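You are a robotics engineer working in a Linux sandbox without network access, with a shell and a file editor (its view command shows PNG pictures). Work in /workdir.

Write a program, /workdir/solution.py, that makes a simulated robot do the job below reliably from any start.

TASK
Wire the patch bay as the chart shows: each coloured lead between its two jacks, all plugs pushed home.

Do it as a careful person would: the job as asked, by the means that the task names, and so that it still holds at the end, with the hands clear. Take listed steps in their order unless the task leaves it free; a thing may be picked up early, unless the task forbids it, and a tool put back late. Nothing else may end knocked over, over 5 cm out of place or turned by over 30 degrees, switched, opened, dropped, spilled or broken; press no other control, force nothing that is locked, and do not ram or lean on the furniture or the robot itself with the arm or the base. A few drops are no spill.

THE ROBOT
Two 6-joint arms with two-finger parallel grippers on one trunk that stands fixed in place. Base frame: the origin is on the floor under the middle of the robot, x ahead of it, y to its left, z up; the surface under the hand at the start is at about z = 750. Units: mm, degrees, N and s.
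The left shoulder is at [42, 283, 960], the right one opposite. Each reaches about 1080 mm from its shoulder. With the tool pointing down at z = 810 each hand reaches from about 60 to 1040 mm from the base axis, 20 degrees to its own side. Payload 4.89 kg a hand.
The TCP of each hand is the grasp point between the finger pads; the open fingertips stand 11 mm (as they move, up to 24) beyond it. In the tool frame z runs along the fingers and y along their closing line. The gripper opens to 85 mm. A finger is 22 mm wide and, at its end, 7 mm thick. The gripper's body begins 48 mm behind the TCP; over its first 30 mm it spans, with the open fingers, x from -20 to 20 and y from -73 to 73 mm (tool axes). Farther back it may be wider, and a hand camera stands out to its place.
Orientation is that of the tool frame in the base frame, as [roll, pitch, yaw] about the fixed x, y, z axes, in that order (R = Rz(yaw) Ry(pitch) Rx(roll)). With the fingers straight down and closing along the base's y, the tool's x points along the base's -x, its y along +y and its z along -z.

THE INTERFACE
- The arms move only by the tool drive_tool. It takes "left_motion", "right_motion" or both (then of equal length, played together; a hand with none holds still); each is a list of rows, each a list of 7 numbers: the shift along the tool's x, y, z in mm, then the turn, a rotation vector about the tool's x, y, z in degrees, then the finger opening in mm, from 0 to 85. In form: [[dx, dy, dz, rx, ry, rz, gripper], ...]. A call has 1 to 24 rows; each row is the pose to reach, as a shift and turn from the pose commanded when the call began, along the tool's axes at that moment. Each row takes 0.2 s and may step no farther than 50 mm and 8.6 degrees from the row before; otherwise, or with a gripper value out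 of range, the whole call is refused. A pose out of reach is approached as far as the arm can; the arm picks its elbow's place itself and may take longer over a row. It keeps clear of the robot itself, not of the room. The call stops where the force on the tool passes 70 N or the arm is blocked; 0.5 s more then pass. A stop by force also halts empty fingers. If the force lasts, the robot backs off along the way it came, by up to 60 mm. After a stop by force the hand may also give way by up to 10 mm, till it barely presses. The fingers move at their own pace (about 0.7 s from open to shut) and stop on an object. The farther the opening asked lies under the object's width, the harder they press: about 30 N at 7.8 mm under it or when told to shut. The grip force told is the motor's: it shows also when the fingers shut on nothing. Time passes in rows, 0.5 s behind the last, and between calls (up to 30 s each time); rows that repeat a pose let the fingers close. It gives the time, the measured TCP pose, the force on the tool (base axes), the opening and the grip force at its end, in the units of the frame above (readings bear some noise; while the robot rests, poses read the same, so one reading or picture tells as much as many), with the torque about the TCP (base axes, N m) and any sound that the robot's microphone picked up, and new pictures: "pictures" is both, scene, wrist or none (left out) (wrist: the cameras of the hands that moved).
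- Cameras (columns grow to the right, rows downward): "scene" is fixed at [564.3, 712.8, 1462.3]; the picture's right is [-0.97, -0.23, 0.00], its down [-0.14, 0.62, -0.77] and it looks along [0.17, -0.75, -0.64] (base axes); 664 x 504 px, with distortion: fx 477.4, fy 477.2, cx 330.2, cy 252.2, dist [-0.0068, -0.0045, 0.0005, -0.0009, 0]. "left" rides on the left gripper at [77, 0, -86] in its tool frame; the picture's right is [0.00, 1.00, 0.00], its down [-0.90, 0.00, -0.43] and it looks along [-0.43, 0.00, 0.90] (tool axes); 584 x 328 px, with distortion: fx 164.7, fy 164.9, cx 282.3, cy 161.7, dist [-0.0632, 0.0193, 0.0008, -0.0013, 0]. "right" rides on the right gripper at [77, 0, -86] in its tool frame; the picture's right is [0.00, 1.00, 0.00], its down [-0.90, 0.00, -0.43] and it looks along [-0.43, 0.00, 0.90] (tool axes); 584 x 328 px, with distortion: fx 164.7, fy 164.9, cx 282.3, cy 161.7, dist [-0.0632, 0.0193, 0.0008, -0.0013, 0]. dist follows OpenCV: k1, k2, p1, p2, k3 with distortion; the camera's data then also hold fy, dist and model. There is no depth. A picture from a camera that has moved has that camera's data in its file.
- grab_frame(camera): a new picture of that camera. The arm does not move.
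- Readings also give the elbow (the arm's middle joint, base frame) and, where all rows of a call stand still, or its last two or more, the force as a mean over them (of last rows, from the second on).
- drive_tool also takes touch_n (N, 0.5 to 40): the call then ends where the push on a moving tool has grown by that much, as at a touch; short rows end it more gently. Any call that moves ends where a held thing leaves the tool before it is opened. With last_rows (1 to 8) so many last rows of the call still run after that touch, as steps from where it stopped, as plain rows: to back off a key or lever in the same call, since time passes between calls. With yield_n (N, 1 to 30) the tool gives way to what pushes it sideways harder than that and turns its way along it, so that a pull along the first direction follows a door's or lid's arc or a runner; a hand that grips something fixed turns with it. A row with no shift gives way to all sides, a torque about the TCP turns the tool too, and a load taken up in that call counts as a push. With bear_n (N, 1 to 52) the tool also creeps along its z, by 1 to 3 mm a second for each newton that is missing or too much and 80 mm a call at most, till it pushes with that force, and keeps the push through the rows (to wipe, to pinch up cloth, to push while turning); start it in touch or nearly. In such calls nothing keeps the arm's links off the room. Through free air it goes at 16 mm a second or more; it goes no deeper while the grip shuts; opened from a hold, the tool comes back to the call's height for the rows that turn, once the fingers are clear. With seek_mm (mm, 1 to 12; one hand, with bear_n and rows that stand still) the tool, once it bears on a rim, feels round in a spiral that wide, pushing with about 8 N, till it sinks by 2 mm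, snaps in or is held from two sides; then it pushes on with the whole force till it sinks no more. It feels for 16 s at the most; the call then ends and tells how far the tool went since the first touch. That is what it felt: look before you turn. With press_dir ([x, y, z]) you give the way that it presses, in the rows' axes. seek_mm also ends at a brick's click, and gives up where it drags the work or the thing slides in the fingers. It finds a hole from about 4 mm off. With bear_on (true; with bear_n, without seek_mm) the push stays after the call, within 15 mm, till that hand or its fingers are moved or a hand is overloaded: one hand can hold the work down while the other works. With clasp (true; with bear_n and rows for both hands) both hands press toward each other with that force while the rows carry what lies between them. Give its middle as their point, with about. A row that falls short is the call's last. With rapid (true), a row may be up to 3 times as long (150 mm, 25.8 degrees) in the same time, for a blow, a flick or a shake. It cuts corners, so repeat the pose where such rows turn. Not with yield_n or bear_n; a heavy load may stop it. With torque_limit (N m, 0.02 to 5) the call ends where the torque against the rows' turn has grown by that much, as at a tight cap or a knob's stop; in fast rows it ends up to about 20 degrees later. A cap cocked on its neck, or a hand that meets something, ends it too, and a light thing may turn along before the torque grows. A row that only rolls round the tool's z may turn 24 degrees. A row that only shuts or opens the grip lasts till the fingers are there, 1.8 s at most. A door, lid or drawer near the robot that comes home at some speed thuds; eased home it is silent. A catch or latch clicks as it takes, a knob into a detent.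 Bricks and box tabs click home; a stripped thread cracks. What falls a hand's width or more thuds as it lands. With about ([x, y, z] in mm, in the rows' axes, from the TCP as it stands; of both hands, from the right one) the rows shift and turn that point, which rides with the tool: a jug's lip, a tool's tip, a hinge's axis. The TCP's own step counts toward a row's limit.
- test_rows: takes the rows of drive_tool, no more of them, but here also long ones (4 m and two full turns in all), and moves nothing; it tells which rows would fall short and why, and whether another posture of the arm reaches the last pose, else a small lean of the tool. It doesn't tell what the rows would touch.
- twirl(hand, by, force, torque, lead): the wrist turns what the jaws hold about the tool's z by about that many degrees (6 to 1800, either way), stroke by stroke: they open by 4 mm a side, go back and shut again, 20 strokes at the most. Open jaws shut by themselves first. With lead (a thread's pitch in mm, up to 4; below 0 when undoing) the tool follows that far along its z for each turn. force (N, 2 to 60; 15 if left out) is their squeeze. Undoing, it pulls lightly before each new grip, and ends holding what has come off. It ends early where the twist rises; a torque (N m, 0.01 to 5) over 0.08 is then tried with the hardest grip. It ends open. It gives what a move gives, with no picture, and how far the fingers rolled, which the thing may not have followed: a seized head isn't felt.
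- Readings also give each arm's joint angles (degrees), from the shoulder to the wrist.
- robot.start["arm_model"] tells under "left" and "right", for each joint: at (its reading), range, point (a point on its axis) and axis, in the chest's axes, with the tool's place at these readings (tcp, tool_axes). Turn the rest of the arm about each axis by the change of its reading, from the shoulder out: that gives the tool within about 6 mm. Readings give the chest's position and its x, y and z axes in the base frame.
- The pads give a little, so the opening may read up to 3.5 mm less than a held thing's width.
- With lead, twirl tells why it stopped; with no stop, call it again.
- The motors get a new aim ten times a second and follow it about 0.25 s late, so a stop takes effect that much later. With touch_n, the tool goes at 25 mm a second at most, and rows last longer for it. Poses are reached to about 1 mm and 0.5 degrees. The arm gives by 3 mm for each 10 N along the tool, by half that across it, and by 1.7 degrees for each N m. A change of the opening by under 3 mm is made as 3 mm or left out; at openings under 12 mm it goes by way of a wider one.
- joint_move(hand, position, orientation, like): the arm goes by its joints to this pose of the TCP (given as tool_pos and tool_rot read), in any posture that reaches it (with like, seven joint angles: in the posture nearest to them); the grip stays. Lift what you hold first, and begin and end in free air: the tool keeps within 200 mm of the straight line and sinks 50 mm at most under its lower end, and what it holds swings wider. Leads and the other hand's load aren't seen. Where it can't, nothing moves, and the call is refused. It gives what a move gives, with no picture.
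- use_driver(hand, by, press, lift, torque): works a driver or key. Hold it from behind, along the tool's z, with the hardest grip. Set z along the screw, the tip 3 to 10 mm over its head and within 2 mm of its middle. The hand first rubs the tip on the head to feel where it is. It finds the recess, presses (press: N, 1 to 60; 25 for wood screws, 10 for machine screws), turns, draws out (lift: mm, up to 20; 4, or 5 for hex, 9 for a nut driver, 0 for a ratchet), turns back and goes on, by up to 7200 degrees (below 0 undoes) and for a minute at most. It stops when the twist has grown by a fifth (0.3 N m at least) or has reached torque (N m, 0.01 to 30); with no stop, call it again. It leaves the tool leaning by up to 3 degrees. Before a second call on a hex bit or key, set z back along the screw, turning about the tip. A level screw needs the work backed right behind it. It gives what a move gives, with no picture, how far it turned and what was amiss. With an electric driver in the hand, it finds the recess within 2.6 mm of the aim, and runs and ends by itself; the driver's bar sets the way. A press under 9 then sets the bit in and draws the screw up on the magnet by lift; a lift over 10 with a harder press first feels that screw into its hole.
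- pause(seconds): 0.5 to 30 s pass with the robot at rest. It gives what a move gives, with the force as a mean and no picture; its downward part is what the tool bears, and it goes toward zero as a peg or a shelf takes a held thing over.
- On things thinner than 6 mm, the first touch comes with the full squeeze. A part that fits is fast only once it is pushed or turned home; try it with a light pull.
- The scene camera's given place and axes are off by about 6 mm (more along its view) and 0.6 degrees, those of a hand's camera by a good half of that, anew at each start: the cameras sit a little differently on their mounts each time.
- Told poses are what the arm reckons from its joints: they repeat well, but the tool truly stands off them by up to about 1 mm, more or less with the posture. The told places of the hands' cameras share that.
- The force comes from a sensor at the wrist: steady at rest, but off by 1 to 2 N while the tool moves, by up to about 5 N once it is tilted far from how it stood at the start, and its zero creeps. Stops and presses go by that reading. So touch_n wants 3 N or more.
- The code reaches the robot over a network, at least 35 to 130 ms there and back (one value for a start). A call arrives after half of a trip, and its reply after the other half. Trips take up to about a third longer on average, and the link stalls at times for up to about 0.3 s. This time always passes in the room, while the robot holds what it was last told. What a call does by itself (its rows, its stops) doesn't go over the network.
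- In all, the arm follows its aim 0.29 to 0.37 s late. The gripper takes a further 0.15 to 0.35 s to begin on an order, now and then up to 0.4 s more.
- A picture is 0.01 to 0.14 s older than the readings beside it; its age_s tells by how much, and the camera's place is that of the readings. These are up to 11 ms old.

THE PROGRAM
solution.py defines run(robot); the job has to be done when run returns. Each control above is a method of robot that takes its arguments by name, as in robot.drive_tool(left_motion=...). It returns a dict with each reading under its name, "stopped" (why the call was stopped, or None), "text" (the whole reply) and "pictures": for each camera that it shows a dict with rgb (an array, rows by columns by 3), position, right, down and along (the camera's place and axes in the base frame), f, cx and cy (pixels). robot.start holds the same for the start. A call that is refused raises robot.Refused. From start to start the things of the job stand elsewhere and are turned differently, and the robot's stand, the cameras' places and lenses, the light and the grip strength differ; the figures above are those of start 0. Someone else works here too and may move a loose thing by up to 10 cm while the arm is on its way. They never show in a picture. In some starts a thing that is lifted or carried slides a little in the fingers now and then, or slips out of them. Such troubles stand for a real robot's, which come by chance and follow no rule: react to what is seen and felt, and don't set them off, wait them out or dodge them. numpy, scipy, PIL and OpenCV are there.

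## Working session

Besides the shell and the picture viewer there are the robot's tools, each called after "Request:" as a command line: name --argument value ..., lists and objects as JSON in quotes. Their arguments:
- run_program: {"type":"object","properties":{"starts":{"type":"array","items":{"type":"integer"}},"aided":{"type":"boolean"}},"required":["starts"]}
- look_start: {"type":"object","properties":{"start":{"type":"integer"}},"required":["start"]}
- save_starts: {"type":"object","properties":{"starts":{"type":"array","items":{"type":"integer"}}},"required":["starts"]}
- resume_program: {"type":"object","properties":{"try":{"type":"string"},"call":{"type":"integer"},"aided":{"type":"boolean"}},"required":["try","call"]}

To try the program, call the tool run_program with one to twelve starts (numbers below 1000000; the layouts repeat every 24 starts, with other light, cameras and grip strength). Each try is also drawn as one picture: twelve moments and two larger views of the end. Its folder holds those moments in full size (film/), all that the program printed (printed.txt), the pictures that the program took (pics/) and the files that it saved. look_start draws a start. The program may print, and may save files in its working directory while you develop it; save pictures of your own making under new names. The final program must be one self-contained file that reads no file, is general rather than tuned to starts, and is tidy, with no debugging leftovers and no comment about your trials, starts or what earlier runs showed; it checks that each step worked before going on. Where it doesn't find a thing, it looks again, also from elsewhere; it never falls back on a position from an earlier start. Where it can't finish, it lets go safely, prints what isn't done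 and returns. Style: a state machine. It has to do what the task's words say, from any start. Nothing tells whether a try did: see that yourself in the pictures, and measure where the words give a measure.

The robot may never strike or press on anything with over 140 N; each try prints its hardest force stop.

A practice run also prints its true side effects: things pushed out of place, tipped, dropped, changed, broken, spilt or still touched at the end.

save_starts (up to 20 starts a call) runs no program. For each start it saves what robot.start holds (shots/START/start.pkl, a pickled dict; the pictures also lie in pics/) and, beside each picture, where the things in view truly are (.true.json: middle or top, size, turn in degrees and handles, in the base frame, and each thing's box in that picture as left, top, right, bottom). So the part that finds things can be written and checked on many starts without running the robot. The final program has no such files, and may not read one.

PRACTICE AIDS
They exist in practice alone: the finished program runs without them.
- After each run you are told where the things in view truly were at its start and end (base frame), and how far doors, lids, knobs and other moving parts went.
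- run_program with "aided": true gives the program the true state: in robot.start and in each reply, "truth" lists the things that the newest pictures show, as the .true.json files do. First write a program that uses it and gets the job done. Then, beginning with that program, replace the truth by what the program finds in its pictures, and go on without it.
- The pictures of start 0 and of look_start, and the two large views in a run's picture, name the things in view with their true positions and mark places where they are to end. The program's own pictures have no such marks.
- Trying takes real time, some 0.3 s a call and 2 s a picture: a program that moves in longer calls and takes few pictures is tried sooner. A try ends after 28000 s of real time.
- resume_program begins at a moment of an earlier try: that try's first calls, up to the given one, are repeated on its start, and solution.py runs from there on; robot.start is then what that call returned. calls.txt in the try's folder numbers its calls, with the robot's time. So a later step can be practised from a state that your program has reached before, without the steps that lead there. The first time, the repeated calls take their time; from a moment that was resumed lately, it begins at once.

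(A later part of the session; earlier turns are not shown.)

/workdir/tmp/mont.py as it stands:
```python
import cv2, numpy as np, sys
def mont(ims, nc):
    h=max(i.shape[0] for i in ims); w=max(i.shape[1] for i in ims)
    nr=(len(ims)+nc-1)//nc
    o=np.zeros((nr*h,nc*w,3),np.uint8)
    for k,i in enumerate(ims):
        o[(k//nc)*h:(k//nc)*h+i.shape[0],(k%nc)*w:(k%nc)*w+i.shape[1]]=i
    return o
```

```bash
cd /workdir && cat parts/g_space.py parts/f_arm.py
```

```text
# ------------------------------------------------------------ room to move in

BLOCKED = 1000.0


def penalty(gap, berth, limit=0.0):
    """Nothing for a gap that exceeds the limit by the berth, BLOCKED and more for one under the limit."""
    return 6.0 * ramp(gap, limit + berth, limit) ** 2 + (gap < limit) * (BLOCKED + 10.0 * (limit - gap))


class Clutter:
    """Beads that the hand must not touch, beads of cords that give way, and zones to stay out of."""

    def __init__(self, rigid, soft, zones=None):
        self.rigid, self.soft = np.concatenate([NO_BEADS, *rigid]), np.concatenate([NO_BEADS, *soft])
        self.strict, self.zones = zones is not None, zones or []
        self.tree = cKDTree(np.concatenate([self.rigid[:, :3], self.soft[:, :3], [[0.0, 0.0, -1e4]]]))

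    def plus(self, rigid=(), soft=()):
        return Clutter([self.rigid, *rigid], [self.soft, *soft])

    def distance(self, points, most):
        return np.minimum(self.tree.query(points, distance_upper_bound=most)[0], most)


@dataclasses.dataclass(frozen=True)
class Outlook:
    """Where a camera may stand, how far apart its views should be and how high in the picture the thing should show.

    The camera may be asked to keep to one side of the thing, and out of line with its twin."""
    distances: tuple
    elevations: tuple
    apart: float = 65.0
    raised: float = 18.0
    side: np.ndarray = None
    twin: np.ndarray = None


class Space:
    """Everything that the arms must keep clear of, and what it costs to come near it."""

    def __init__(self, arms, table):
        self.arms, self.table = arms, table
        self.bay = self.chart = None
        self.lying = {}
        self.seated = {}
        self.loose = {}
        self.sags = {}
        self.chance = np.random.default_rng(0)

    def jacks_of(self, colour):
        return [jack for jack, holder in self.seated.items() if holder == colour]

    def ends(self, colour):
        """The two plugs of a lead that has one or both of them home."""
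        plugs = [seated_plug(self.bay, jack) for jack in self.jacks_of(colour)]
        return plugs if len(plugs) == 2 else [plugs[0], self.loose[colour]]

    def cord(self, colour):
        return self.sags.get(colour, Sag()).beads(arch(*self.ends(colour)))

    def wired(self, wiring):
        """This space as it would be with the given leads in their jacks."""
        space = copy.copy(self)
        space.seated = self.seated | {jack: colour for colour, jacks in wiring.items() for jack in jacks}
        space.sags = self.sags | {colour: Sag() for colour, jacks in wiring.items() if len(self.jacks_of(colour)) < len(jacks)}
        space.lying = {colour: lead for colour, lead in self.lying.items() if colour not in wiring}
        return space

    def shifted(self, colour, plug):
        """This space as it would be with a lead's loose plug elsewhere."""
        space = copy.copy(self)
        space.loose, space.sags = self.loose | {colour: plug}, self.sags | {colour: Sag()}
        return space

    def spans(self):
        """The two ends on the panel of each lead that is wired."""
        ends = ([self.bay.jack(jack) for jack in self.jacks_of(colour)] for colour in dict.fromkeys(self.seated.values()))
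        return [pair for pair in ends if len(pair) == 2]

    def under_chart(self, colour):
        """Whether a lying lead's cord runs out of sight at the chart's foot."""
        lead = self.lying[colour]
        return len(lead.plugs) == 2 and 0 < len(lead.cord) < 18 and self.chart.box().distance(lead.cord[:, :3]).min() < 20.0

    def fixtures(self):
        """The bay and the chart; until they are found, a block over the middle of the table stands in for them."""
        if self.bay is None or self.chart is None:
            table = self.table
            return [table.block((table.front + 120, table.back), (table.right + 200, table.left - 200), (0.0, 280.0))]
        return [self.bay.box(), self.chart.box(12.0)]

    def clutter(self, without=None, strict=False):
        """The leads. Strictly, a zone round each standing one is closed, since the hand could hook its cord."""
        rigid = [lead.beads for colour, lead in self.lying.items() if colour != without]
        soft, zones = [], []
        for colour in sorted(set(self.seated.values()) - {without}):
            plugs, cord = self.ends(colour), self.cord(colour)
            rigid += [own[own[:, 2] > PANEL_Z] if k < len(self.jacks_of(colour)) else own
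                      for k, own in enumerate(plug.beads() for plug in plugs)]
            soft += [cord, beads(np.linspace(cord[:11:2, :3], cord[:-12:-2, :3], 5)[1:-1], 0.0)]
            feet = flat([plug.at(TIP) for plug in plugs] + list(cord[5::4, :3]))
            axes = frame(UP, feet[1] - feet[0] + 1e-3)
            low, high, doubt = (feet @ axes).min(0), (feet @ axes).max(0), 24.0 if plugs[1].score else 55.0
            zones.append(Box(axes @ (low + high) / 2 + UP * (PANEL_Z + ARCH_HEIGHT / 2), axes, (high - low) / 2 + [doubt, doubt, ARCH_HEIGHT / 2]))
        return Clutter(rigid, soft, zones if strict else None)

    def cost(self, arm, p, R, opening, clutter, berth=6.0, load=None):
        """The cost of each tool pose; `load` gives the balls that a carried lead fills at such poses."""
        shape = np.broadcast_shapes(p.shape[:-1], R.shape[:-2])
        p, R = np.broadcast_to(p, shape + (3,)).reshape(-1, 3), np.broadcast_to(R, shape + (3, 3)).reshape(-1, 3, 3)
        _, room, joints = arm.kinematics.solve(p, R)
        cost = 2.0 * ramp(room, 15.0, 0.0) ** 2 + (room < 0) * (BLOCKED - 10.0 * room)
        boxes = self.table.surroundings()[1:] + self.fixtures() + clutter.zones
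        reachable = np.flatnonzero(room >= 0)
        for k in range(0, len(reachable), 500):
            part = reachable[k:k + 500]
            cost[part] += (self._arm_cost(arm, p[part], R[part], joints[part], clutter, boxes)
                           + self._hand_cost(p[part], R[part], hand_shape(opening), clutter, boxes, berth))
            if load is not None:
                cost[part] += self._load_cost(*load(p[part], R[part]), clutter, boxes)
        return cost.reshape(shape)

    def _arm_cost(self, arm, p, R, joints, clutter, boxes):
        balls, radii = link_balls(arm_links(arm.kinematics.base, joints, p, R))
        gap = (np.min([box.distance(balls) for box in boxes] + [balls[..., 2] - TABLE_Z], axis=0) - radii).min(1)
        hand = np.stack([p - 20 * R[..., 2], p - 90 * R[..., 2], p + R @ (CAMERA_AT - [10, 0, 10])], 1)
        own = segment_distance(hand, joints[:, None, 0], joints[:, None, 1]).min(1) - 100.0
        other = next(a for a in self.arms if a is not arm)
        apart = other.waiting.query(np.concatenate([balls[:, 5:], hand], 1), distance_upper_bound=190.0)[0].min(1) - 125.0
        leads = (clutter.distance(balls[:, -13:], 90.0) - radii[-13:]).min(1)
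        return penalty(np.min([gap, own, apart], axis=0), 22.0, 6.0) + 2 * ramp(leads, 30.0, 0.0) + 10 * ramp(leads, 5.0, -20.0)

    def _hand_cost(self, p, R, shape, clutter, boxes, berth):
        corners = p[:, None] + shape.corners @ R.transpose(0, 2, 1)
        cost = penalty(corners[..., 2].min(1) - TABLE_Z, max(berth - 6.0, 0.01))
        middle = p - 55 * R[..., 2]
        gap = np.full(len(p), FAR)
        for box in boxes:
            near = box.distance(middle) < 135 + berth
            gap[near] = np.minimum(gap[near], box.distance(corners[near]).min(1, initial=FAR))

        def gaps(things):
            inside = np.all((things[:, :3] > middle.min(0) - 170) & (things[:, :3] < middle.max(0) + 170), axis=1)
            local = (things[inside, :3] - p[:, None]).astype(np.float32) @ R.astype(np.float32)
            return shape.distance(local) - things[inside, 3], things[inside, 3], local

        rims = beads(np.concatenate([box.rim(10.0) for box in self.fixtures()] + [box.rim(20.0) for box in clutter.zones]), 0.0)
        cost += penalty(np.minimum(gap, gaps(rims)[0].min(1, initial=FAR)), berth, 0.5)
        cost += penalty(gaps(clutter.rigid)[0].min(1, initial=FAR), 2.0 + berth, -1.0)
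        soft, radii, local = gaps(clutter.soft)
        cost += 8.0 * np.sum(shape.between_fingers(local) & (radii > 0), axis=1)
        cost += 12.0 * ramp(np.where(radii > 0, soft + radii, FAR).min(1, initial=FAR), 3.0, -4.0)
        return cost + (np.maximum(berth - soft, 0.0) / (2.0 + 1.5 * radii + berth)).sum(1)

    def _load_cost(self, balls, radii, clutter, boxes):
        dragging = ramp((balls[..., 2] - radii).min(1), TABLE_Z + 10.0, TABLE_Z - 30.0) * (3.0 if clutter.strict else 0.3)
        balls = np.maximum(balls, [-np.inf, -np.inf, TABLE_Z])
        gap = (np.min([box.distance(balls) for box in boxes], axis=0) - radii).min(1)
        leads = (clutter.distance(balls, 90.0) - radii).min(1)
        return (np.minimum(penalty(gap, 25.0, -8.0), np.inf if clutter.strict else 4.0) + 2.0 * ramp(leads, 12.0, -15.0)
                + dragging + 1.5 * ramp(self.table.margin(balls).min(1), 70.0, -30.0) ** 2)

    def viewpoint(self, arm, points, outlook, taken=()):
        """A pose from which the hand camera shows the points, unlike the views taken: (cost, place, axes)."""
        clutter = self.clutter(strict=True)
        points = points[spread_out(points, np.linalg.norm(points - points.mean(0), axis=1), np.ptp(points, axis=0).max() / 4, 12)]
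        target = points.mean(0)
        around = np.array([heading(azimuth) * np.cos(np.radians(elevation)) + UP * np.sin(np.radians(elevation))
                           for azimuth in np.arange(0.0, 360.0, 20.0) for elevation in outlook.elevations])
        eyes = target + np.concatenate([around * distance for distance in outlook.distances])
        sight = unit(target - eyes)
        R = frame(sight, UP)[:, None] @ spin(UP * np.arange(0.0, 360.0, 45.0)[:, None]) @ spin([0.0, CAMERA_TILT - outlook.raised, 0.0])
        p = eyes[:, None] - R @ CAMERA_AT

        local = ((points - p[..., None, :]) @ R - CAMERA_AT) @ CAMERA_AXES
        x, y = np.abs(local[..., 0] / local[..., 2]), local[..., 1] / local[..., 2]
        framed = (x < 1.3) & (y > -0.88) & (y < np.minimum(0.8, 0.55 * np.maximum(x - 0.2, 0.0)))
        ways = unit(eyes[:, None] - points)
        before = points[:, None] + ways[:, :, None] * np.arange(16.0, 130.0, 6.0)[:, None]
        behind = points[:, None] - ways[:, :, None] * np.arange(0.0, 240.0, 15.0)[:, None]
        hidden = 0.7 * ramp(clutter.distance(before, 20.0).min(-1), 14.0, 6.0)
        if self.bay is not None and self.chart is not None:
            on_chart = (self.chart.box(5.0).distance(behind) < 0) & (behind[..., 2] > TABLE_Z)
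            hidden = np.max([hidden, on_chart.any(-1), *((box.distance(before) < 0).any(-1) for box in self.fixtures())], axis=0)
        cost = 10.0 * (1 - framed * (1 - hidden[:, None])).mean(-1) + 4.0 * np.log(np.linalg.norm(eyes - target, axis=1) / 100)[:, None]
        cost += np.abs(arm.kinematics.solve(p, R)[0] - arm.q).max(-1) / 90
        if outlook.side is not None:
            cost += 6.0 * ramp(angle_between(-flat(sight), outlook.side), 45.0, 100.0)[:, None]
        if outlook.twin is not None:
            cost += 3.0 * ramp(np.linalg.norm(np.cross(sight, outlook.twin - target), axis=1), 36.0, 18.0)[:, None]
        for view in taken:
            place, axes = view.pose()
            apart = angle_between(sight, target - place)
            cost += 7.0 * ramp(np.minimum(apart, 180 - apart), outlook.apart, 5.0)[:, None] ** 2
            cost += ramp(angle_between(R[..., 1], axes[:, 0]), 90.0, 0.0)
        cost += self.cost(arm, p, R, OPEN, clutter, 18.0)
        best = np.unravel_index(np.argmin(cost), cost.shape)
        return cost[best], p[best], R[best]

    def rest_pose(self, arm):
        """Drawn back with the fingers down, as far from the middle of the table as the room allows."""
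        middle = self.table.point(self.table.front + 200, (self.table.left + self.table.right) / 2)
        ahead = heading(bearing(middle - arm.kinematics.base) + np.arange(-75.0, 76.0, 5.0))
        p = flat(arm.kinematics.base) + 400 * ahead + UP * 1130.0
        R = frame(-UP, -ahead)
        cost = self.cost(arm, p, R, WIDE, self.clutter(strict=True), 30.0) - np.linalg.norm(p - middle, axis=1) / 100
        cost += 5.0 * ramp(np.abs(bearing(ahead)), 35.0, 55.0)
        return p[np.argmin(cost)], R[np.argmin(cost)]

    def mark(self, view, looker=None):
        """Notes which pixels of a view show an arm, the chart or the bay."""
        directions = sphere(30)
        for arm in self.arms:
            if arm is not looker:
                for a, b, radius, _ in arm.links + [(arm.p, arm.p - 150 * arm.R[:, 2], 45.0, 0)]:
                    body = np.linspace(a, b, 5)[:, None] + radius * directions
                    view.clear *= 1 - view.cover(body.reshape(-1, 3))
        if self.chart is not None:
            view.on_chart = view.cover(self.chart.box(4.0).rim(10.0))
        if self.bay is not None:
            top = self.bay.box().rim(10.0)
            view.on_bay = view.cover(np.concatenate([top, top - UP * BAY_HEIGHT]), 1)
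        return view


class Route:
    """A way through free air. Only its first and last stretch, straight out and in, may pass close to standing leads.

    If there is no such way, a daring one is taken, whose first and last stretch may lead anywhere.
    A hand with a load never rolls, since that would wind the lead round the fingers."""
    STEP, TURN_STEP, STEP_COST, STOP_COST, ENTANGLING = 18.0, 6.0, 0.06, 0.4, 28.0

    def __init__(self, space, arm, p, R, load):
        self.space, self.arm, self.load, self.kinematics = space, arm, load, arm.kinematics
        self.lenient, self.strict = space.clutter(), space.clutter(strict=True)
        self.nodes, self.exits, self.priced = [arm.q, self.kinematics.solve(p, R)[0]], set(), {}
        self.path, self.daring = [0, 1], False
        if self.leg(0, 1).max() > 0.3:
            self.add_exits()
            self.path = self.explore((1.0, 1.6, 2.2, 1.3))
        if not self.path:
            self.daring = True
            self.path = self.explore((0.5, 1.0, 1.6))
        if not self.path:
            raise Setback("no free way was found")
        note("    route", "DARING" * self.daring, arm.name, self.path, [(self.leg(i, j).sum().round(1), self.leg(i, j).max().round(1)) for i, j in itertools.pairwise(self.path)])  #D

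    def price(self, places, axes, clutter):
        return self.space.cost(self.arm, places, axes, self.arm.span, clutter, 16.0, self.load)

    def posed(self, q, i, j, share):
        """The poses at these joint readings; with a load, tilted so far from the tilt at one node to that at another."""
        places, axes = self.kinematics.pose(q)
        if self.load:
            first, last = self.kinematics.pose(np.array([self.nodes[i], self.nodes[j]]))[1][:, 2]
            axes = swing(turned(axes, first + (last - first) * share), UP) @ axes
        return places, axes

    def sweep(self, i, j, step, turn_step):
        a, b, share = self.nodes[i], self.nodes[j], np.linspace(0, 1, 61)
        places, axes = self.posed(np.linspace(a, b, 61), i, j, share[:, None])
        turns = np.degrees(np.linalg.norm(np.diff(axes, axis=0), axis=(1, 2)) / np.sqrt(2))
        run = np.r_[0.0, np.cumsum(np.maximum(np.linalg.norm(np.diff(places, axis=0), axis=1) / step, turns / turn_step))]
        share = np.interp(np.linspace(0, run[-1], int(run[-1]) + 2)[1:], run, share)[:, None]
        return self.posed(a + (b - a) * share, i, j, share)

    def leg(self, i, j):
        """The costs along a leg. An arm that stands too close to something may draw back from it."""
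        places, axes = self.sweep(i, j, self.STEP, self.TURN_STEP)
        cost = self.price(places, axes, self.lenient if (i, j) in self.exits else self.strict)
        if i == 0 and (i, j) in self.exits:
            excused = self.price(self.arm.p, self.arm.R, self.lenient)
            cost = np.where((cost >= BLOCKED) & (cost < excused + 15.0) & (np.arange(len(cost)) < 5), cost % BLOCKED / 20 + 6.0, cost)
        jumps = np.abs(np.diff(np.r_[[self.nodes[i]], self.kinematics.solve(places, axes)[0]], axis=0)).max(1)
        return cost + self.STEP_COST + BLOCKED * ((jumps > 40.0) | (i > 0) & (cost > self.ENTANGLING))

    def add_free(self, places, axes, count):
        tries = self.kinematics.solve(places, axes)[0]
        detour = sum(np.abs(tries - end).max(1) for end in self.nodes[:2])
        merit = -self.price(places, axes, self.strict) - detour / 80
        free, first = merit > -BLOCKED, len(self.nodes)
        self.nodes += list(tries[free][spread_out(places[free], merit[free], 55.0, count)])
        return range(first, len(self.nodes))

    def add_exits(self):
        for end in (0, 1):
            place, axes = self.kinematics.pose(self.nodes[end])
            ways = [-flat(axes[:, 2]), self.space.table.axes[:, 1]]
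            shifted = np.array([place + UP * up + way * out for up in (0, 50, 110, 190, 260) for out in (0, 70, 150, 240)
                                for way in ways[:1 + (out > 0 and up > 0)]][1:])
            nodes = self.add_free(shifted, np.broadcast_to(axes, (len(shifted), 3, 3)), 9)
            self.exits |= {(node, 1) if end else (0, node) for node in nodes}

    def add_stopovers(self, spread):
        chance, (a, b) = self.space.chance, self.nodes[:2]
        share = np.clip(chance.uniform(-0.3, 1.3, (200, 1)), 0.0, 1.0)
        tries = a + (b - a) * share + spread * chance.uniform([-20, -45, -20, -25, -15, -30], [20, 0, 45, 25, 15, 30], (200, 6))
        self.add_free(*self.posed(tries, 0, 1, np.clip(share + chance.uniform(-0.5, 0.5, (200, 1)), 0.0, 1.0)), 14)

    def explore(self, spreads):
        for spread in spreads:
            self.add_stopovers(spread)
            if self.daring:
                self.exits = {leg for node in range(2, len(self.nodes)) for leg in ((0, node), (node, 1), (0, 1))}
                self.priced = {leg: cost for leg, cost in self.priced.items() if cost < BLOCKED}
            path = self.search()
            if path:
                return path
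        return None

    def search(self):
        """The cheapest path, if there is one. Each leg is priced only once it lies on the path that looks best."""
        places, axes = self.kinematics.pose(np.array(self.nodes))
        own = self.price(places, axes, self.strict)
        turns = np.degrees(np.linalg.norm(axes[:, None] - axes, axis=(2, 3)) / np.sqrt(2))
        steps = np.maximum(np.linalg.norm(places[:, None] - places, axis=2) / self.STEP, turns / self.TURN_STEP)
        weights = self.STOP_COST + 1.5 * self.STEP_COST * steps + 0.5 * own[:, None] + own + BLOCKED * (own[:, None] >= BLOCKED)
        fresh = sorted(self.exits)
        while True:
            self.priced.update({leg: self.STOP_COST + self.leg(*leg).sum() for leg in fresh if leg not in self.priced})
            for leg, weight in self.priced.items():
                weights[leg] = weight
            total, before = csgraph.dijkstra(weights, indices=0, return_predecessors=True)
            if total[1] >= BLOCKED:
                return None
            path = [1]
            while path[0] != 0:
                path.insert(0, int(before[path[0]]))
            fresh = [leg for leg in itertools.pairwise(path) if leg not in self.priced]
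            if not fresh:
                return path

    def poses(self, pace):
        legs = [self.sweep(i, j, 40.0 * pace, 7.4 * pace) for i, j in itertools.pairwise(self.path)]
        return map(np.concatenate, zip(*legs))


# ----------------------------------------------------------------------- arms

WIDE, OPEN, NARROW, SHUT = 85.0, 28.0, 20.0, 0.0
TUG_N = 4.0


def straight(p0, R0, p1, R1, step=20.0, turn_step=6.0):
    """Poses along a straight line, without the first."""
    turn = spin_of(R0.T @ R1)
    n = int(max(1, np.ceil(np.linalg.norm(p1 - p0) / step), np.ceil(np.linalg.norm(turn) / turn_step)))
    t = np.arange(1, n + 1)[:, None] / n
    return p0 + (p1 - p0) * t, R0 @ spin(turn * t)


class Arm:
    """One arm: its latest readings, its moves and its camera."""

    def __init__(self, robot, name):
        self.robot, self.name = robot, name
        self.kinematics = Kinematics(robot.start, name)
        self.camera = Camera(name, robot.start["pictures"][name])
        self.sounds, self.idle = [], collections.deque([np.zeros(7)], 60)
        self.read(robot.start)
        self.opening = min(WIDE, self.width)
        self.parked, self.tether = False, None
        self.stand_by()

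    def read(self, reply):
        self.p = np.array(reply[self.name + "_tool_pos"], float)
        self.R = Rotation.from_euler("xyz", reply[self.name + "_tool_rot"], degrees=True).as_matrix()
        self.force = np.array(reply[self.name + "_ft_force"], float)
        self.width = float(reply[self.name + "_gripper_width"])
        self.sounds += [line for line in reply.get("text", "").splitlines() if line.startswith("heard")]
        self.q, _, joints = self.kinematics.solve(self.p, self.R)
        self.links = arm_links(self.kinematics.base, joints, self.p, self.R)
        self.reply = reply  #D

    def stand_by(self):
        """Notes the room that the arm takes up here, where it waits whenever the other one works."""
        hand = [self.p, self.p - 80 * self.R[:, 2], self.p + self.R @ CAMERA_AT]
        self.waiting = cKDTree(np.concatenate([link_balls(self.links)[0], hand]))

    @property
    def span(self):
        """The opening of the hand's shape to reckon with."""
        return next(width for width in (14.0, NARROW, OPEN, WIDE) if width > min(self.width, WIDE) - 3.0)

    @property
    def pull(self):
        """The force on the tool, less what the sensor reads in free air at this tilt."""
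        tilts, forces = np.hsplit(np.array(self.idle), [4])
        offsets = np.linalg.solve(tilts.T @ tilts + 0.1 * np.eye(4), tilts.T @ forces)
        return self.force - np.r_[self.R[:, 2] + UP, 1.0] @ offsets

    def tare(self):
        """Notes what the force sensor reads in free air."""
        note("    tare", self.name, self.pull.round(1), len(self.idle)) if np.linalg.norm(self.pull) > 1.8 else None  #D
        if np.linalg.norm(self.pull) < 1.5 * TUG_N:
            self.idle.append(np.r_[self.R[:, 2] + UP, 1.0, self.force])

    def heard(self, sound):
        return any(sound in line for line in self.sounds)

    def forget(self, sound):
        """Tells how often a sound was heard since it was last forgotten."""
        count = sum(sound in line for line in self.sounds)
        self.sounds = [line for line in self.sounds if sound not in line]
        return count

    def drive(self, rows, **options):
        """Plays the rows; gives the reason if the arm was stopped."""
        try:
            reply = self.robot.drive_tool(**{self.name + "_motion": rows}, pictures="none", **options)
        except self.robot.Refused as refusal:
            raise Setback(f"a move was refused: {refusal}") from refusal
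        self.parked = False
        before = len(self.sounds)  #D
        self.read(reply)
        if len(self.sounds) > before: note("    sound", self.sounds[before:])  #D
        return reply["stopped"]

    def row(self, shift, turn):
        """A row for a shift and a turn given in base axes."""
        return [*map(float, self.R.T @ shift), *map(float, self.R.T @ turn), float(self.opening)]

    def follow(self, places, axes, **options):
        """Goes through the poses; gives the reason if the arm was stopped."""
        poses = list(zip(places, axes))
        while poses:
            poses = list(zip(*straight(self.p, self.R, *poses[0], 45.0, 8.0))) + poses[1:]
            batch, poses = poses[:24], poses[24:]
            stopped = self.drive([self.row(p - self.p, spin_of(R @ self.R.T)) for p, R in batch], **options)
            if stopped:
                return stopped
            if np.linalg.norm(self.p - batch[-1][0]) > 20:
                return "the arm fell short"
        return None

    def move(self, places, axes, **options):
        stopped = self.follow(places, axes, **options)
        if stopped:
            raise Setback(stopped)

    def line(self, p, R=None, step=15.0, **options):
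        self.move(*straight(self.p, self.R, p, self.R if R is None else R, step), **options)

    def creep(self, places, axes, limit):
        """Goes slowly through the poses, and gives up where something resists with the given force."""
        poses = list(zip(places, axes))
        for _ in range(3):
            before = self.force
            stopped = self.follow(*zip(*poses), touch_n=limit)
            if not stopped:
                return
            note("    creep stop", stopped[:90], (self.force - before).round(1), self.p.round())  #D
            if "force" not in stopped:
                break
            nearest = np.argmin([np.linalg.norm(p - self.p) + 2 * np.linalg.norm(spin_of(R @ self.R.T)) for p, R in poses])
            poses = poses[nearest:]
        raise Setback(stopped)

    def feel_along(self, places, axes, undo=False):
        """Goes slowly through the poses. If a cord holds the hand back, it retraces its way: till that is slack, or all of it."""
        places, axes, reached = np.r_[[self.p], places], np.r_[[self.R], axes], 0
        for _ in range(4):
            stopped = self.follow(places[reached:], axes[reached:], touch_n=TUG_N)
            if not stopped:
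                return
            if "force" not in stopped:
                raise Setback(stopped)
            gaps = np.linalg.norm(places - self.p, axis=1) + 2 * np.linalg.norm(spin_of(axes @ self.R.T), axis=1)
            pull, last = self.pull, np.argmin(gaps)
            reached = max(last - 4, 0)
            self.move(places[reached:last + 1][::-1], axes[reached:last + 1][::-1])
            note("    tug", stopped[:20], pull.round(1), self.pull.round(1), self.p.round(), last)  #D
            if max(np.linalg.norm(pull - self.pull), 0.5 * np.linalg.norm(pull)) > 0.5 * TUG_N:
                break
        if undo:
            self.follow(places[reached::-1], axes[reached::-1], touch_n=TUG_N)
        self.slacken()
        raise Snag("a cord holds the hand back")

    def slacken(self):
        """Gives way to whatever pulls at the hand."""
        for _ in range(12):
            if np.linalg.norm(self.pull) > TUG_N:
                note("    slacken", self.pull.round(1))  #D
                self.line(self.p + 5.0 * unit(self.pull))

    def settle(self, p, R):
        """Takes out what is left between the measured pose and the wanted one."""
        for _ in range(2):
            if np.linalg.norm(self.p - p) < 0.5 and np.linalg.norm(spin_of(self.R.T @ R)) < 0.5:
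                return
            self.line(p, R)

    def wait(self, seconds):
        self.read(self.robot.pause(seconds=seconds))

    def grip(self, opening):
        if opening != self.opening:
            self.opening = opening
            self.drive([self.row(np.zeros(3), np.zeros(3))] * 3)
```

```bash
cd /workdir && cat parts/e_leads.py; cat devhead.py; cat tmp/x_abort.py
```

```text
# ------------------------------------------------------------ plugs and leads

LYING_Z = TABLE_Z + BARREL_R
HANG_GAP, HANG_DROP = 45.0, 56.0
ALONG_CORD = np.linspace(0, np.pi, 27)


def beads(points, radii):
    """Balls that stand for a thin thing: rows of x, y, z and radius."""
    points = np.reshape(points, (-1, 3))
    return np.c_[points, np.broadcast_to(radii, len(points))]


NO_BEADS = beads(np.zeros((0, 3)), 0.0)


class Plug:
    """The middle of a plug's barrel and the direction of its tip."""

    def __init__(self, centre, axis, score=1.0):
        self.centre, self.axis, self.score = np.array(centre, float), unit(axis), float(score)

    def at(self, along):
        return self.centre + np.multiply.outer(along, self.axis)

    def beads(self):
        return beads(self.at([-25, -19, -11, -4, 4, 11, 22, 32, 42]), [4.5, 5, 7, 7, 7, 7, 3.2, 3.2, 3.2])

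    def distance(self, points):
        return segment_distance(points, self.at(-BARREL_HALF - CONE), self.at(TIP))


def seated_plug(bay, jack):
    return Plug(bay.jack(jack) + UP * BARREL_HALF, -UP)


def arch(first, second):
    """Evenly spaced points where the cord between two standing plugs should run."""
    t = np.linspace(0, 1, len(ALONG_CORD))[:, None]
    a, b = first.at(-BARREL_HALF - CONE), second.at(-BARREL_HALF - CONE)
    curves = [(1 - t) ** 3 * a + 3 * t * (1 - t) ** 2 * (a - k * first.axis) + 3 * t * t * (1 - t) * (b - k * second.axis)
              + t ** 3 * b for k in range(40, 200, 8)]
    curve = min(curves, key=lambda c: abs(np.linalg.norm(np.diff(c, axis=0), axis=1).sum() - CORD_LENGTH))
    run = np.r_[0.0, np.cumsum(np.linalg.norm(np.diff(curve, axis=0), axis=1))]
    return np.stack([np.interp(t[:, 0] * run[-1], run, curve[:, k]) for k in range(3)], -1)


class Sag:
    """How a standing cord departs from its arch, and the doubt that is left about it."""
    MODES = np.stack([np.sin(ALONG_CORD) * np.sin(k * ALONG_CORD) / k for k in (1, 2, 3)], -1)

    def __init__(self, bends=np.zeros((3, 3)), doubt=10.0):
        self.bends, self.doubt = bends, doubt

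    def beads(self, curve):
        return beads(curve + self.MODES @ self.bends, CORD_R + self.doubt * np.sin(ALONG_CORD) ** 2)

    def refit(self, views, colour, curve):
        """The sag that the views show, or this one if they show too little of the cord."""
        layers, chance, bends = [], np.random.default_rng(0), self.bends
        for view in views:
            own, known = np.moveaxis(view.layer(colour), -1, 0)
            own = own * (known if colour == "white" else view.clear)
            pixels = cv2.distanceTransform((own < 0.35).astype(np.uint8), cv2.DIST_L2, 3)
            scale = np.linalg.norm(curve.mean(0) - view.pose()[0]) / view.focal[0]
            layers.append(np.dstack([np.minimum(pixels * scale, 25.0), np.maximum(known, own)]).astype(np.float32))

        def misfit(points):
            gap, known = np.moveaxis([view.sample(points, layer) for view, layer in zip(views, layers)], -1, 0)
            return (gap * known + 4.0 * (1 - known)).mean((0, -1)), known.sum(0)

        for size in np.geomspace(25.0, 1.5, 12):
            tries = bends + chance.normal(size=(200, 3, 3)) * size
            curves = curve + self.MODES @ tries
            stretch = np.linalg.norm(np.diff(curves, axis=1), axis=2).sum(1) - CORD_LENGTH
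            cost = misfit(curves)[0] + (stretch / 25.0) ** 2 + ((tries - self.bends) ** 2).sum((1, 2)) / 70.0 ** 2
            bends = tries[np.argsort(cost)[:16]].mean(0)
        gap, known = misfit(curve + self.MODES @ bends)
        return Sag(bends, 3.0 + 7.0 * ramp(gap, 2.0, 5.0)) if np.mean(known > 1.5) > 0.7 and gap < 6.0 else self


# A plug's outline: along its axis, across it, which end face bulges there, the outward normal, and a weight.
OUTLINE = np.array([(along, side * BARREL_R, 0, 0, side, 1.0) for along in (-13, -6.5, 0, 6.5, 13) for side in (-1, 1)]
                   + [(along, side * 4.5, 0, 0, side, 0.8) for along in (-21, -27) for side in (-1, 1)]
                   + [(BARREL_HALF, side * across, 1, 1, 0, 1.0) for across in (4.2, 5.2) for side in (-1, 1)]
                   + [(-BARREL_HALF, side * 6.3, -1, -1, 0, 0.5) for side in (-1, 1)])


def contrast_fit(view, edge, step, body):
    """The fit of a white plug before things that may be white too: it must be even along its barrel and change at its outline."""
    count, weight = len(OUTLINE), OUTLINE[:, -1] / OUTLINE[:, -1].sum()
    inside, outside, body = np.split(view.sample(np.concatenate([edge - step, edge + step, body], 1), view.shades), [count, 2 * count], axis=1)
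    seen = view.sample(edge, view.clear) * weight
    change = (inside - outside)[..., :3]
    change = np.linalg.norm(change, axis=-1) * np.where(change[..., 0] > 0, 1.0, 0.6)
    lines = np.stack([inside[:, 0:10:2, 0], inside[:, 1:10:2, 0]], 1)
    uneven = np.minimum(np.abs(np.diff(lines, axis=-1)).mean((1, 2)) + np.abs(np.diff(body[..., 0], axis=-1)).mean(1), 1.0)
    fit = dot(seen, (0.3 + 0.7 * inside[..., 3]) * np.tanh(1.4 * change))
    return fit - seen.sum(1) * (0.06 + 0.4 * uneven + 0.4 * (1 - body[..., 3]).mean(1)), seen.sum(1)


def outline_fit(view, colour, centres, axes, reach, low):
    """How well plugs at these poses explain one view (0 to 1), and how much of their outline it shows."""
    eye = view.pose()[0]
    ray = unit(centres - eye)
    across = unit(np.cross(axes, ray))
    onward = np.cross(ray, across)
    along, side, face, normal_onward, normal_across, weight = OUTLINE.T
    bulge = np.abs(dot(axes, ray))[:, None] * face * np.sqrt(BARREL_R ** 2 - side ** 2)
    edge = (centres[:, None] + axes[:, None] * along[:, None] + across[:, None] * side[:, None]
            + onward[:, None] * bulge[..., None])
    pixel = np.linalg.norm(centres - eye, axis=1) / view.focal[0]
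    step = ((onward[:, None] * normal_onward[:, None] + across[:, None] * normal_across[:, None])
            * np.maximum(reach, 1.7 * pixel)[:, None, None])
    ends = centres[:, None] + axes[:, None] * np.array([[-33.0], [-10.0], [0.0], [10.0], [36.0], [54.0]])
    if colour == "white" and not low:
        return contrast_fit(view, edge, step, ends[:, 1:4])
    values = view.sample(np.concatenate([edge - step, edge + step, ends], 1), view.layer(colour, low))
    (inside, outside, ends), n = np.split(values, [len(side), 2 * len(side)], axis=1), weight.sum()
    seen = inside[..., 1] * (0.4 + 0.6 * outside[..., 1]) * weight
    cord, body, past = ends[:, 0, 0] * ends[:, 0, 1], ends[:, 1:4], ends[:, 4:, 0] * ends[:, 4:, 1]
    hollow = ((1 - body[..., 0]) * body[..., 1]).mean(1)
    fit = (dot(seen, inside[..., 0] - outside.prod(-1)) / n + 0.08 * cord - 0.3 * hollow
           - 0.08 * past @ ([0.0, 2.0] if colour == "white" else [1.0, 1.0]))
    return fit, seen.sum(1) / n


def plug_scores(views, colour, centres, axes, reach=0.0, low=False):
    fits, seen = np.mean([outline_fit(view, colour, centres, axes, reach, low) for view in views], axis=0)
    return fits / (0.4 + 0.6 * seen)


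def refine_plug(views, colour, plug, lying=False, spread=3.0, rounds=11, bay=None):
    """Moves the plug to where it fits the views best; a lying plug stays flat on the table, and no tip sinks into a given bay."""
    chance = np.random.default_rng(0)
    free = np.array([1.0, 1.0, 0.0 if lying else 1.0])
    centre, axis = plug.centre, unit(plug.axis * free)
    if lying:
        centre = flat(centre) + UP * LYING_Z
    for k in range(rounds):
        size = spread * (0.12 / spread) ** (k / (rounds - 1))
        centres = centre + chance.normal(size=(120, 3)) * size * free
        axes = unit(axis + chance.normal(size=(120, 3)) * size / 14 * free)
        sunk = bay.sunk(centres + TIP * axes) if bay else 0.0
        best = np.argsort(plug_scores(views, colour, centres, axes, size, lying) - 0.03 * sunk)[-12:]
        centre, axis = centres[best].mean(0), unit(axes[best].mean(0))
    return Plug(centre, axis, plug_scores(views, colour, centre[None], axis[None], low=lying)[0])


def stoutness(view, colour, spots, low):
    """How far the colour round each spot is as thick as a barrel, and whether the view shows the spot."""
    layer = view.layer(colour, low)
    inner = cv2.distanceTransform((layer[..., 0] > 0.4).astype(np.uint8), cv2.DIST_L2, 3)
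    depth, known = np.moveaxis(view.sample(spots, np.dstack([inner, layer[..., 1]])), -1, 0)
    radius = depth * np.linalg.norm(spots - view.pose()[0], axis=-1) / view.focal[0]
    return ramp(radius, 1.5, 7.0) * known, known


def spread_out(points, merit, spacing, count):
    """Indices of the best points that keep their spacing from one another."""
    left, chosen = np.argsort(-merit), []
    spacing = np.broadcast_to(spacing, len(points))
    while len(left) and len(chosen) < count:
        chosen.append(left[0])
        left = left[np.linalg.norm(points[left] - points[left[0]], axis=1) > spacing[left[0]]]
    return np.array(chosen, int)


def sphere(count):
    height = np.linspace(-1, 1, count)
    return heading(np.arange(count) * 137.508) * np.sqrt(1 - height ** 2)[:, None] + UP * height[:, None]


def find_plugs(views, colour, spots, lying):
    """The plugs of a colour whose barrels lie near some of the spots, the clearest first."""
    stout, known = np.sum([stoutness(view, colour, spots, lying) for view in views], axis=0)
    merit = stout / (0.7 * known + 0.3 * len(views))
    spots, merit = spots[merit > 0.3], merit[merit > 0.3]
    ways = heading(np.arange(0.0, 360.0, 8.0)) if lying else sphere(260)
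    axes, shifts = np.repeat(ways, 3, axis=0), np.tile([-7.0, 0.0, 7.0], len(ways))[:, None]
    guesses = []
    for spot in spots[spread_out(spots, merit, 7.0, 14)]:
        scores = plug_scores(views, colour, spot + axes * shifts, axes, 3.5, lying)
        best = np.argmax(scores)
        guesses.append(Plug(spot + axes[best] * shifts[best], axes[best], scores[best]))
    plugs = []
    for guess in sorted(guesses, key=lambda g: -g.score)[:7]:
        if guess.score > 0.2 and all(np.linalg.norm(guess.centre - plug.centre) > 8 or dot(guess.axis, plug.axis) < 0.8
                                     for plug in plugs):
            plugs.append(refine_plug(views, colour, guess, lying))
    found = []
    for plug in sorted(plugs, key=lambda p: -p.score):
        if plug.score > 0.35 and all(other.distance(plug.centre) > 10 for other in found):
            found.append(plug)
    return found


def settle_plug(views, colour, plug, spread=2.0):
    """Refines a plug on the table, which lies flat unless the views clearly show it raised."""
    lying = refine_plug(views, colour, plug, True, spread)
    if len(views) < 2:
        return lying
    raised = refine_plug(views, colour, plug, False, spread)
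    flat_score = plug_scores(views, colour, lying.centre[None], lying.axis[None])[0]
    lifted = raised.centre[2] > LYING_Z + 3.0 and raised.score > flat_score + 0.05
    return raised if lifted else lying


def hanging_plug(view, colour, held):
    """The second plug of a lead that hangs from an upright one, or None if it does not show."""
    way, gap, drop, tilt = (grid.reshape(-1, 1) for grid in np.mgrid[0:360:4.0, -15:16:3.0, -18:100:6.0, -0.2:0.3:0.2])
    gap = gap + 22.0 * ramp(drop, 10.0, 50.0)
    centres = held.centre + heading(way[:, 0]) * (HANG_GAP + gap) - UP * (HANG_DROP + drop)
    axes = unit(-UP - tilt * heading(way[:, 0]))
    scores = plug_scores([view], colour, centres, axes, 3.0)
    best = np.argmax(scores - 0.03 * np.hypot(gap[:, 0] / 10.0, drop[:, 0] / 25.0))
    note("   hanging", (centres[best] - held.centre).round(), tilt[best].round(1), round(scores[best], 2), against(Plug(centres[best], axes[best]), view, colour))  #D
    return Plug(centres[best], axes[best], scores[best]) if scores[best] > 0.5 else None


def stands(plug, bay):
    """Whether a plug stands on its tip on the panel, or in a jack's mouth."""
    return angle_between(plug.axis, -UP) < 50.0 and bay.box().distance(plug.at(TIP)) < 10.0


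def absence(views, colour, plug, slack):
    """How clearly the views show that a plug is not within the slack of its place, from 0 to 1."""
    shifts = slack * np.mgrid[-1:1.1:0.25, -1:1.1:0.25, -0.5:0.6:0.5].reshape(3, -1).T
    barrels = plug.at(np.array([-12.0, -4.0, 4.0, 12.0])) + shifts[:, None]
    own, known = np.moveaxis([view.sample(barrels, view.layer(colour)) for view in views], -1, 0)
    return ((1 - own) * known).mean((0, 2)).min()


def standing_plugs(views, colour, bay, anchor):
    """Plugs that stand on their tips on the panel near a seated one, and lean more or less toward it."""
    ways = sphere(300)[240:]
    spots = plane_grid(flat(anchor.centre), bay.axes, (100.0, 100.0), 4.0).reshape(-1, 3)
    spots = spots[np.linalg.norm(flat(spots - anchor.centre), axis=1) > 16.0]
    spots, axes = np.repeat(spots, len(ways), axis=0), np.tile(-ways, (len(spots), 1))
    centres = spots + UP * (PANEL_Z - 1.0 - TIP * axes[:, 2:])
    likely = (bay.box().distance(centres + TIP * axes) < 2.0) & (dot(flat(axes), unit(flat(spots - anchor.centre))) > -0.15)
    centres, axes = centres[likely], axes[likely]
    likely = np.mean([view.sample(centres, view.layer(colour)) @ [1.0, -1.0] for view in views], axis=0) > -0.45
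    centres, axes = centres[likely], axes[likely]
    if len(centres) == 0:
        return []
    scores = plug_scores(views, colour, centres, axes, 3.0)
    guesses = spread_out(np.c_[centres, 25.0 * axes], scores, 9.0, 5)
    plugs = [refine_plug(views, colour, Plug(centres[k], axes[k]), bay=bay) for k in guesses if scores[k] > 0.15]
    return [plug for plug in plugs if stands(plug, bay) and plug.score > 0.35]


def loose_plugs(views, colour, bay, anchor):
    """Plugs near a seated one, those that stand on the panel first; others count only if they show very clearly."""
    plugs = standing_plugs(views, colour, bay, anchor)
    if max((plug.score for plug in plugs), default=0.0) < 0.65:
        spots = anchor.centre + np.mgrid[-150:151:4.5, -150:151:4.5, -62:60:4.5].reshape(3, -1).T
        spots = spots[(anchor.distance(spots) > 12.0) & (bay.box().distance(spots) > 4.0)]
        plugs += [plug for plug in find_plugs(views, colour, spots, False) if plug.score > 0.55 and bay.sunk(plug.at(TIP)) < 6.0]
    plugs = sorted((plug for plug in plugs if anchor.distance(plug.centre) > 11.0), key=lambda plug: -plug.score - 0.08 * stands(plug, bay))
    note("   second", [((p.centre - anchor.centre) @ bay.axes).round().tolist() + [round(p.score, 2), (p.axis @ bay.axes)[:2].round(2).tolist()] for p in plugs[:3]])  #D
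    return plugs


def trace_lead(views, colour, table, floor, step):
    """Beads along the lead that shows over a grid just above the table (NaN where none can lie)."""
    heights, usable = np.arange(TABLE_Z + CORD_R, TABLE_Z + 42.0, 1.5), np.isfinite(floor[..., 0])
    middle, found = floor[usable].mean(0), NO_BEADS
    for view in sorted(views, key=lambda v: angle_between(v.pose()[0] - middle, UP)):
        eye, fit = view.pose()[0], np.zeros(usable.shape)
        fit[usable] = view.sample(floor[usable], view.layer(colour, True)).prod(-1)
        filled = ndimage.binary_opening(fit > 0.3, np.ones((2, 2))) if step < 3 else fit > 0.3
        radius = (ndimage.distance_transform_edt(filled) - 0.5) * step
        if radius.max() > 24.0:
            filled &= ndimage.distance_transform_edt(radius <= 24.0) * step > 45.0
        merit = radius + 6.0 * ndimage.gaussian_filter(fit, 2.5 / step)
        ridge = filled & (merit > ndimage.maximum_filter(merit, 3) - 1.2)
        if not ridge.any():
            continue
        chosen = spread_out(floor[ridge], merit[ridge], np.maximum(radius[ridge] + 1.5, 6.5), 200)
        spots, radii = floor[ridge][chosen], np.clip(radius[ridge][chosen] - 1.0, CORD_R, BARREL_R)
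        rays = eye + (spots - eye)[:, None] * ((heights - eye[2]) / (middle[2] - eye[2]))[:, None]
        agreement, known = np.zeros((2,) + rays.shape[:2])
        for other in views:
            if other is not view:
                layer = other.layer(colour, True)
                own, shown = np.moveaxis(other.sample(rays, cv2.GaussianBlur(layer, (0, 0), 0.8)), -1, 0)
                agreement, known = agreement + own * shown, known + shown
        agreement = (agreement + 0.25 * 0.3) / (known + 0.25)
        neighbours = np.exp(-0.5 * (np.linalg.norm(spots[:, None] - spots, axis=-1) / 9.0) ** 2)
        smooth = neighbours @ agreement / neighbours.sum(1, keepdims=True) - 0.003 * np.abs(heights - LYING_Z)
        best = np.arange(len(spots)), np.argmax(smooth, axis=1)
        new = beads(rays[best], radii)
        explained = segment_distance(found[:, None, :3], rays[:, 0], rays[:, -1]) < found[:, 3:] + 4.0
        found = np.concatenate([found, new[(agreement[best] > 0.2) & ~explained.any(0)]])
    inner = table.margin(found[:, :3]) > 14.0
    if not inner.any():
        return NO_BEADS
    found = found[cKDTree(found[inner, :3]).query(found[:, :3])[0] < 25.0]
    gaps = np.linalg.norm(found[:, None, :3] - found[:, :3], axis=-1)
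    labels = csgraph.connected_components(gaps < 20.0)[1]
    sizes = np.bincount(labels, found[:, 3] / CORD_R * (table.margin(found[:, :3]) > 14.0))
    near = gaps[labels == np.argmax(sizes)].min(0) < 55.0
    return found[np.isin(labels, labels[near]) & (sizes[labels] > 6.5)]


def lying_plugs(views, colour, trace):
    """The plugs of a traced lead, as far as they can be made out."""
    stout = flat(trace[trace[:, 3] > 3.5, :3]) + UP * LYING_Z
    if len(stout) == 0:
        return []
    spots = (stout[:, None] + plane_grid(np.zeros(3), np.eye(3), (3, 3), 3.0).reshape(-1, 3)).reshape(-1, 3)
    plugs = [settle_plug(views, colour, plug) for plug in find_plugs(views, colour, spots, True)[:2]]
    return [plug for plug in plugs if plug.score > 0.5]


class Lead:
    """A lead on the table: beads along its cord, and its plugs as far as they were made out."""

    def __init__(self, cord, plugs=()):
        self.plugs = list(plugs)
        for plug in self.plugs:
            cord = cord[plug.distance(cord[:, :3]) > BARREL_R + 4]
        self.cord = cord
        self.beads = np.concatenate([cord] + [plug.beads() for plug in self.plugs])
        self.middle = self.beads[:, :3].mean(0)

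    def rest(self, plug):
        """The way from one plug to the rest of the lead."""
        others = [other.centre for other in self.plugs if other is not plug]
        return (others[0] if others else self.middle) - plug.centre


import pickle as _pk, time as _tm, os as _os, traceback as _tb
_D = {"t": 0.0, "n": 0, "log": None, "t0": _tm.time(), "calls": 0}
np.set_printoptions(suppress=True, linewidth=200, legacy="1.25") if np.__version__ >= "2" else np.set_printoptions(suppress=True, linewidth=200)
def note(*a):
    if _D["log"] is None: _D["log"] = open("log.txt", "w")
    print(f"[{_D['t']:6.1f} c{_D['calls']} p{_D['n']}]", *a, file=_D["log"], flush=True)
def watch(robot):
    for name in ("drive_tool", "grab_frame", "pause"):
        def wrapped(*a, _f=getattr(robot, name), **k):
            r = _f(*a, **k); _D["t"] = r.get("time_s", _D["t"]); _D["calls"] += 1
            if r.get("stopped") and "touch_n" not in k: note("    STOPPED", r["stopped"])
            return r
        setattr(robot, name, wrapped)
def _truth(truth, col):
    out = []
    for t in truth or []:
        if t["name"] == col + " plug":
            y = np.radians(t["yaw"]); ti = np.radians(t["tilt"])
            a = np.array([np.sin(y) * np.sin(ti), -np.cos(y) * np.sin(ti), -np.cos(ti)])
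            out.append((np.array(t["centre"]) - 9 * a, a))
    return out
def against(p, view, colour):
    truth = _truth(getattr(view, "truth", None), colour)
    if not truth: return "-"
    c, a = min(truth, key=lambda q: np.linalg.norm(q[0] - p.centre)); d = p.centre - c; al = d @ a
    return f"TRUE along {al:.1f} off {(d - al * a).round(1)} ang {angle_between(a, p.axis):.1f}"
def dump(view, reply, arm, space):
    _D["n"] += 1; view.n = _D["n"]; view.truth = reply.get("truth"); _os.makedirs("d", exist_ok=True)
    d = {k: v for k, v in reply["pictures"][view.camera.name].items() if k != "rgb"}
    d.update(truth=view.truth, cam=view.camera.name, mount=view.camera.mount.copy(), gain=view.camera.gain, mat_level=view.camera.mat_level,
             arms={a.name: (a.p, a.R, a.width) for a in space.arms}, seated=dict(space.seated),
             sags={c: (s.bends, s.doubt) for c, s in space.sags.items()}, loose={c: (p.centre, p.axis, p.score) for c, p in space.loose.items()},
             lying={c: (l.cord, [(p.centre, p.axis) for p in l.plugs]) for c, l in space.lying.items()},
             bay=space.bay and (space.bay.centre, space.bay.yaw), chart=space.chart and (space.chart.foot, space.chart.yaw), table=vars(space.table))
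    _pk.dump(d, open(f"d/{view.n:03d}.pkl", "wb"))
    cv2.imwrite(f"d/{view.n:03d}.png", reply["pictures"][view.camera.name]["rgb"][..., ::-1])
def show(views, space):
    for v in views:
        im = np.ascontiguousarray((np.clip(v.rgb, 0, 1) * 255).astype(np.uint8)[..., ::-1])
        px = lambda p: tuple(np.clip(v.project(p), -5000, 5000).round().astype(int).tolist())
        ps = list(space.loose.values())
        for l in space.lying.values():
            for b in l.cord: cv2.circle(im, px(b[:3]), 1, (255, 0, 255), -1)
            ps += l.plugs
        for c in set(space.seated.values()):
            for b in space.cord(c): cv2.circle(im, px(b[:3]), 1, (255, 0, 255), -1)
        for p in ps:
            cv2.line(im, px(p.at(-16.)), px(p.at(16.)), (255, 255, 0), 1); cv2.circle(im, px(p.at(TIP)), 2, (0, 255, 255), 1)
        cv2.imwrite(f"d/o{v.n:03d}.jpg", im)
_MAXSET = 9
_RESUME = None
class _P(_pk.Pickler):
    def persistent_id(self, o):
        if o is _D["robot"]: return "robot"
        if isinstance(o, type) and globals().get(o.__name__) is o and o.__module__ == Job.__module__: return o.__name__
        if isinstance(o, type) and o.__name__ == "Job": return "Job"
class _U(_pk.Unpickler):
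    def persistent_load(self, k): return _D["robot"] if k == "robot" else globals()[k]
class Job(Job):
    def recover(self):
        if sum(self.setbacks.values()) >= _MAXSET + _D.get("set0", 0):
            note("ABORT"); self.work.look(); [self.work.look(a) for a in self.arms]
            return None
        return super().recover()
    def choose_lead(self):
        self.views = []
        for a in self.arms: a.reply = None
        try:
            with open(f"d/state_{_D['calls']}.pkl", "wb") as f: _P(f).dump((self, _D["n"]))
        except Exception as e: note("no snapshot", e)
        return super().choose_lead()
def run(robot):
    _D["robot"] = robot
    watch(robot)
    try:
        if _RESUME and robot.start.get("time_s", 0) > 1:
            job, _D["n"] = _U(open(f"/workdir/runs/{_RESUME[0]}/d/state_{_RESUME[1]}.pkl", "rb")).load(); _D["calls"] = _RESUME[1]
            _D["set0"] = sum(job.setbacks.values())
            job.survey = job.choose_lead
            for k, v in dict(shifts=collections.Counter(), bay_sure=True).items():
                if not hasattr(job, k): setattr(job, k, v)
        else:
            job = Job(robot)
        job.run()
    except Exception:
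        note("CRASH", _tb.format_exc()); print(_tb.format_exc()[-400:])
    note("END real", round(_tm.time() - _D["t0"]))
```

```bash
cd /workdir && cat tmp/pm.py && cat tmp/dev.py && cat tmp/f4.py && grep -nE "hanging|   side|   bay " runs/024_start59/log.txt | head -30; ls runs | tr '\n' ' ' | tail -c 700
```

```text
import sys; sys.path.insert(0,'/workdir/tmp')
from mont import *
import glob,os
# pm.py ncol scale RUN/N[:crop] ...
nc=int(sys.argv[1]); sc=float(sys.argv[2]); ims=[]
for a in sys.argv[3:]:
    if '/' in a: r,n=a.split('/')
    else: n=a
    run=glob.glob('/workdir/runs/'+r.replace('s','_start'))[0]
    crop=None
    if ':' in n: n,c=n.split(':'); crop=list(map(int,c.split(',')))
    f=f'{run}/d/o{int(n[1:]):03d}.jpg' if n[0]=='o' else f'{run}/d/{int(n):03d}.png'
    if not os.path.exists(f): f=f'{run}/d/{int(n.lstrip("o")):03d}.png'
    i=cv2.imread(f); s=sc
    if crop: i=i[crop[1]:crop[3],crop[0]:crop[2]]; s=sc*min(584/i.shape[1],328/i.shape[0])
    elif i.shape[0]>400: s=sc*.8
    i=cv2.resize(i,None,fx=s,fy=s,interpolation=cv2.INTER_CUBIC if s>1 else cv2.INTER_AREA); cv2.putText(i,r+'/'+n,(5,18),0,0.6,(0,255,255),2); ims.append(i)
cv2.imwrite('/workdir/tmp/v.png',mont(ims,nc))
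rt23 018_start3 018_start4 018_start5 018_start7 018_start8 019_start24 019_start30 019_start33 019_start34 019_start35 019_start37 019_start38 019_start39 019_start40 019_start41 019_start42 019_start45 020_start0 020_start1 020_start2 020_start3 021_start35 021_start39 021_start41 021_start45 021_start48 021_start49 021_start50 021_start51 021_start52 021_start53 021_start54 021_start55 022_start19 022_start34 022_start35 022_start39 022_start41 022_start45 022_start5 022_start55 023_start20 023_start3 023_start41 023_start45 023_start5 023_start7 024_start58 024_start59 024_start63 024_start65 024_start67 024_start68 024_start69 024_start74 024_start75 024_start77 024_start78 024_start79 cat: tmp/dev.py: No such file or directory
```

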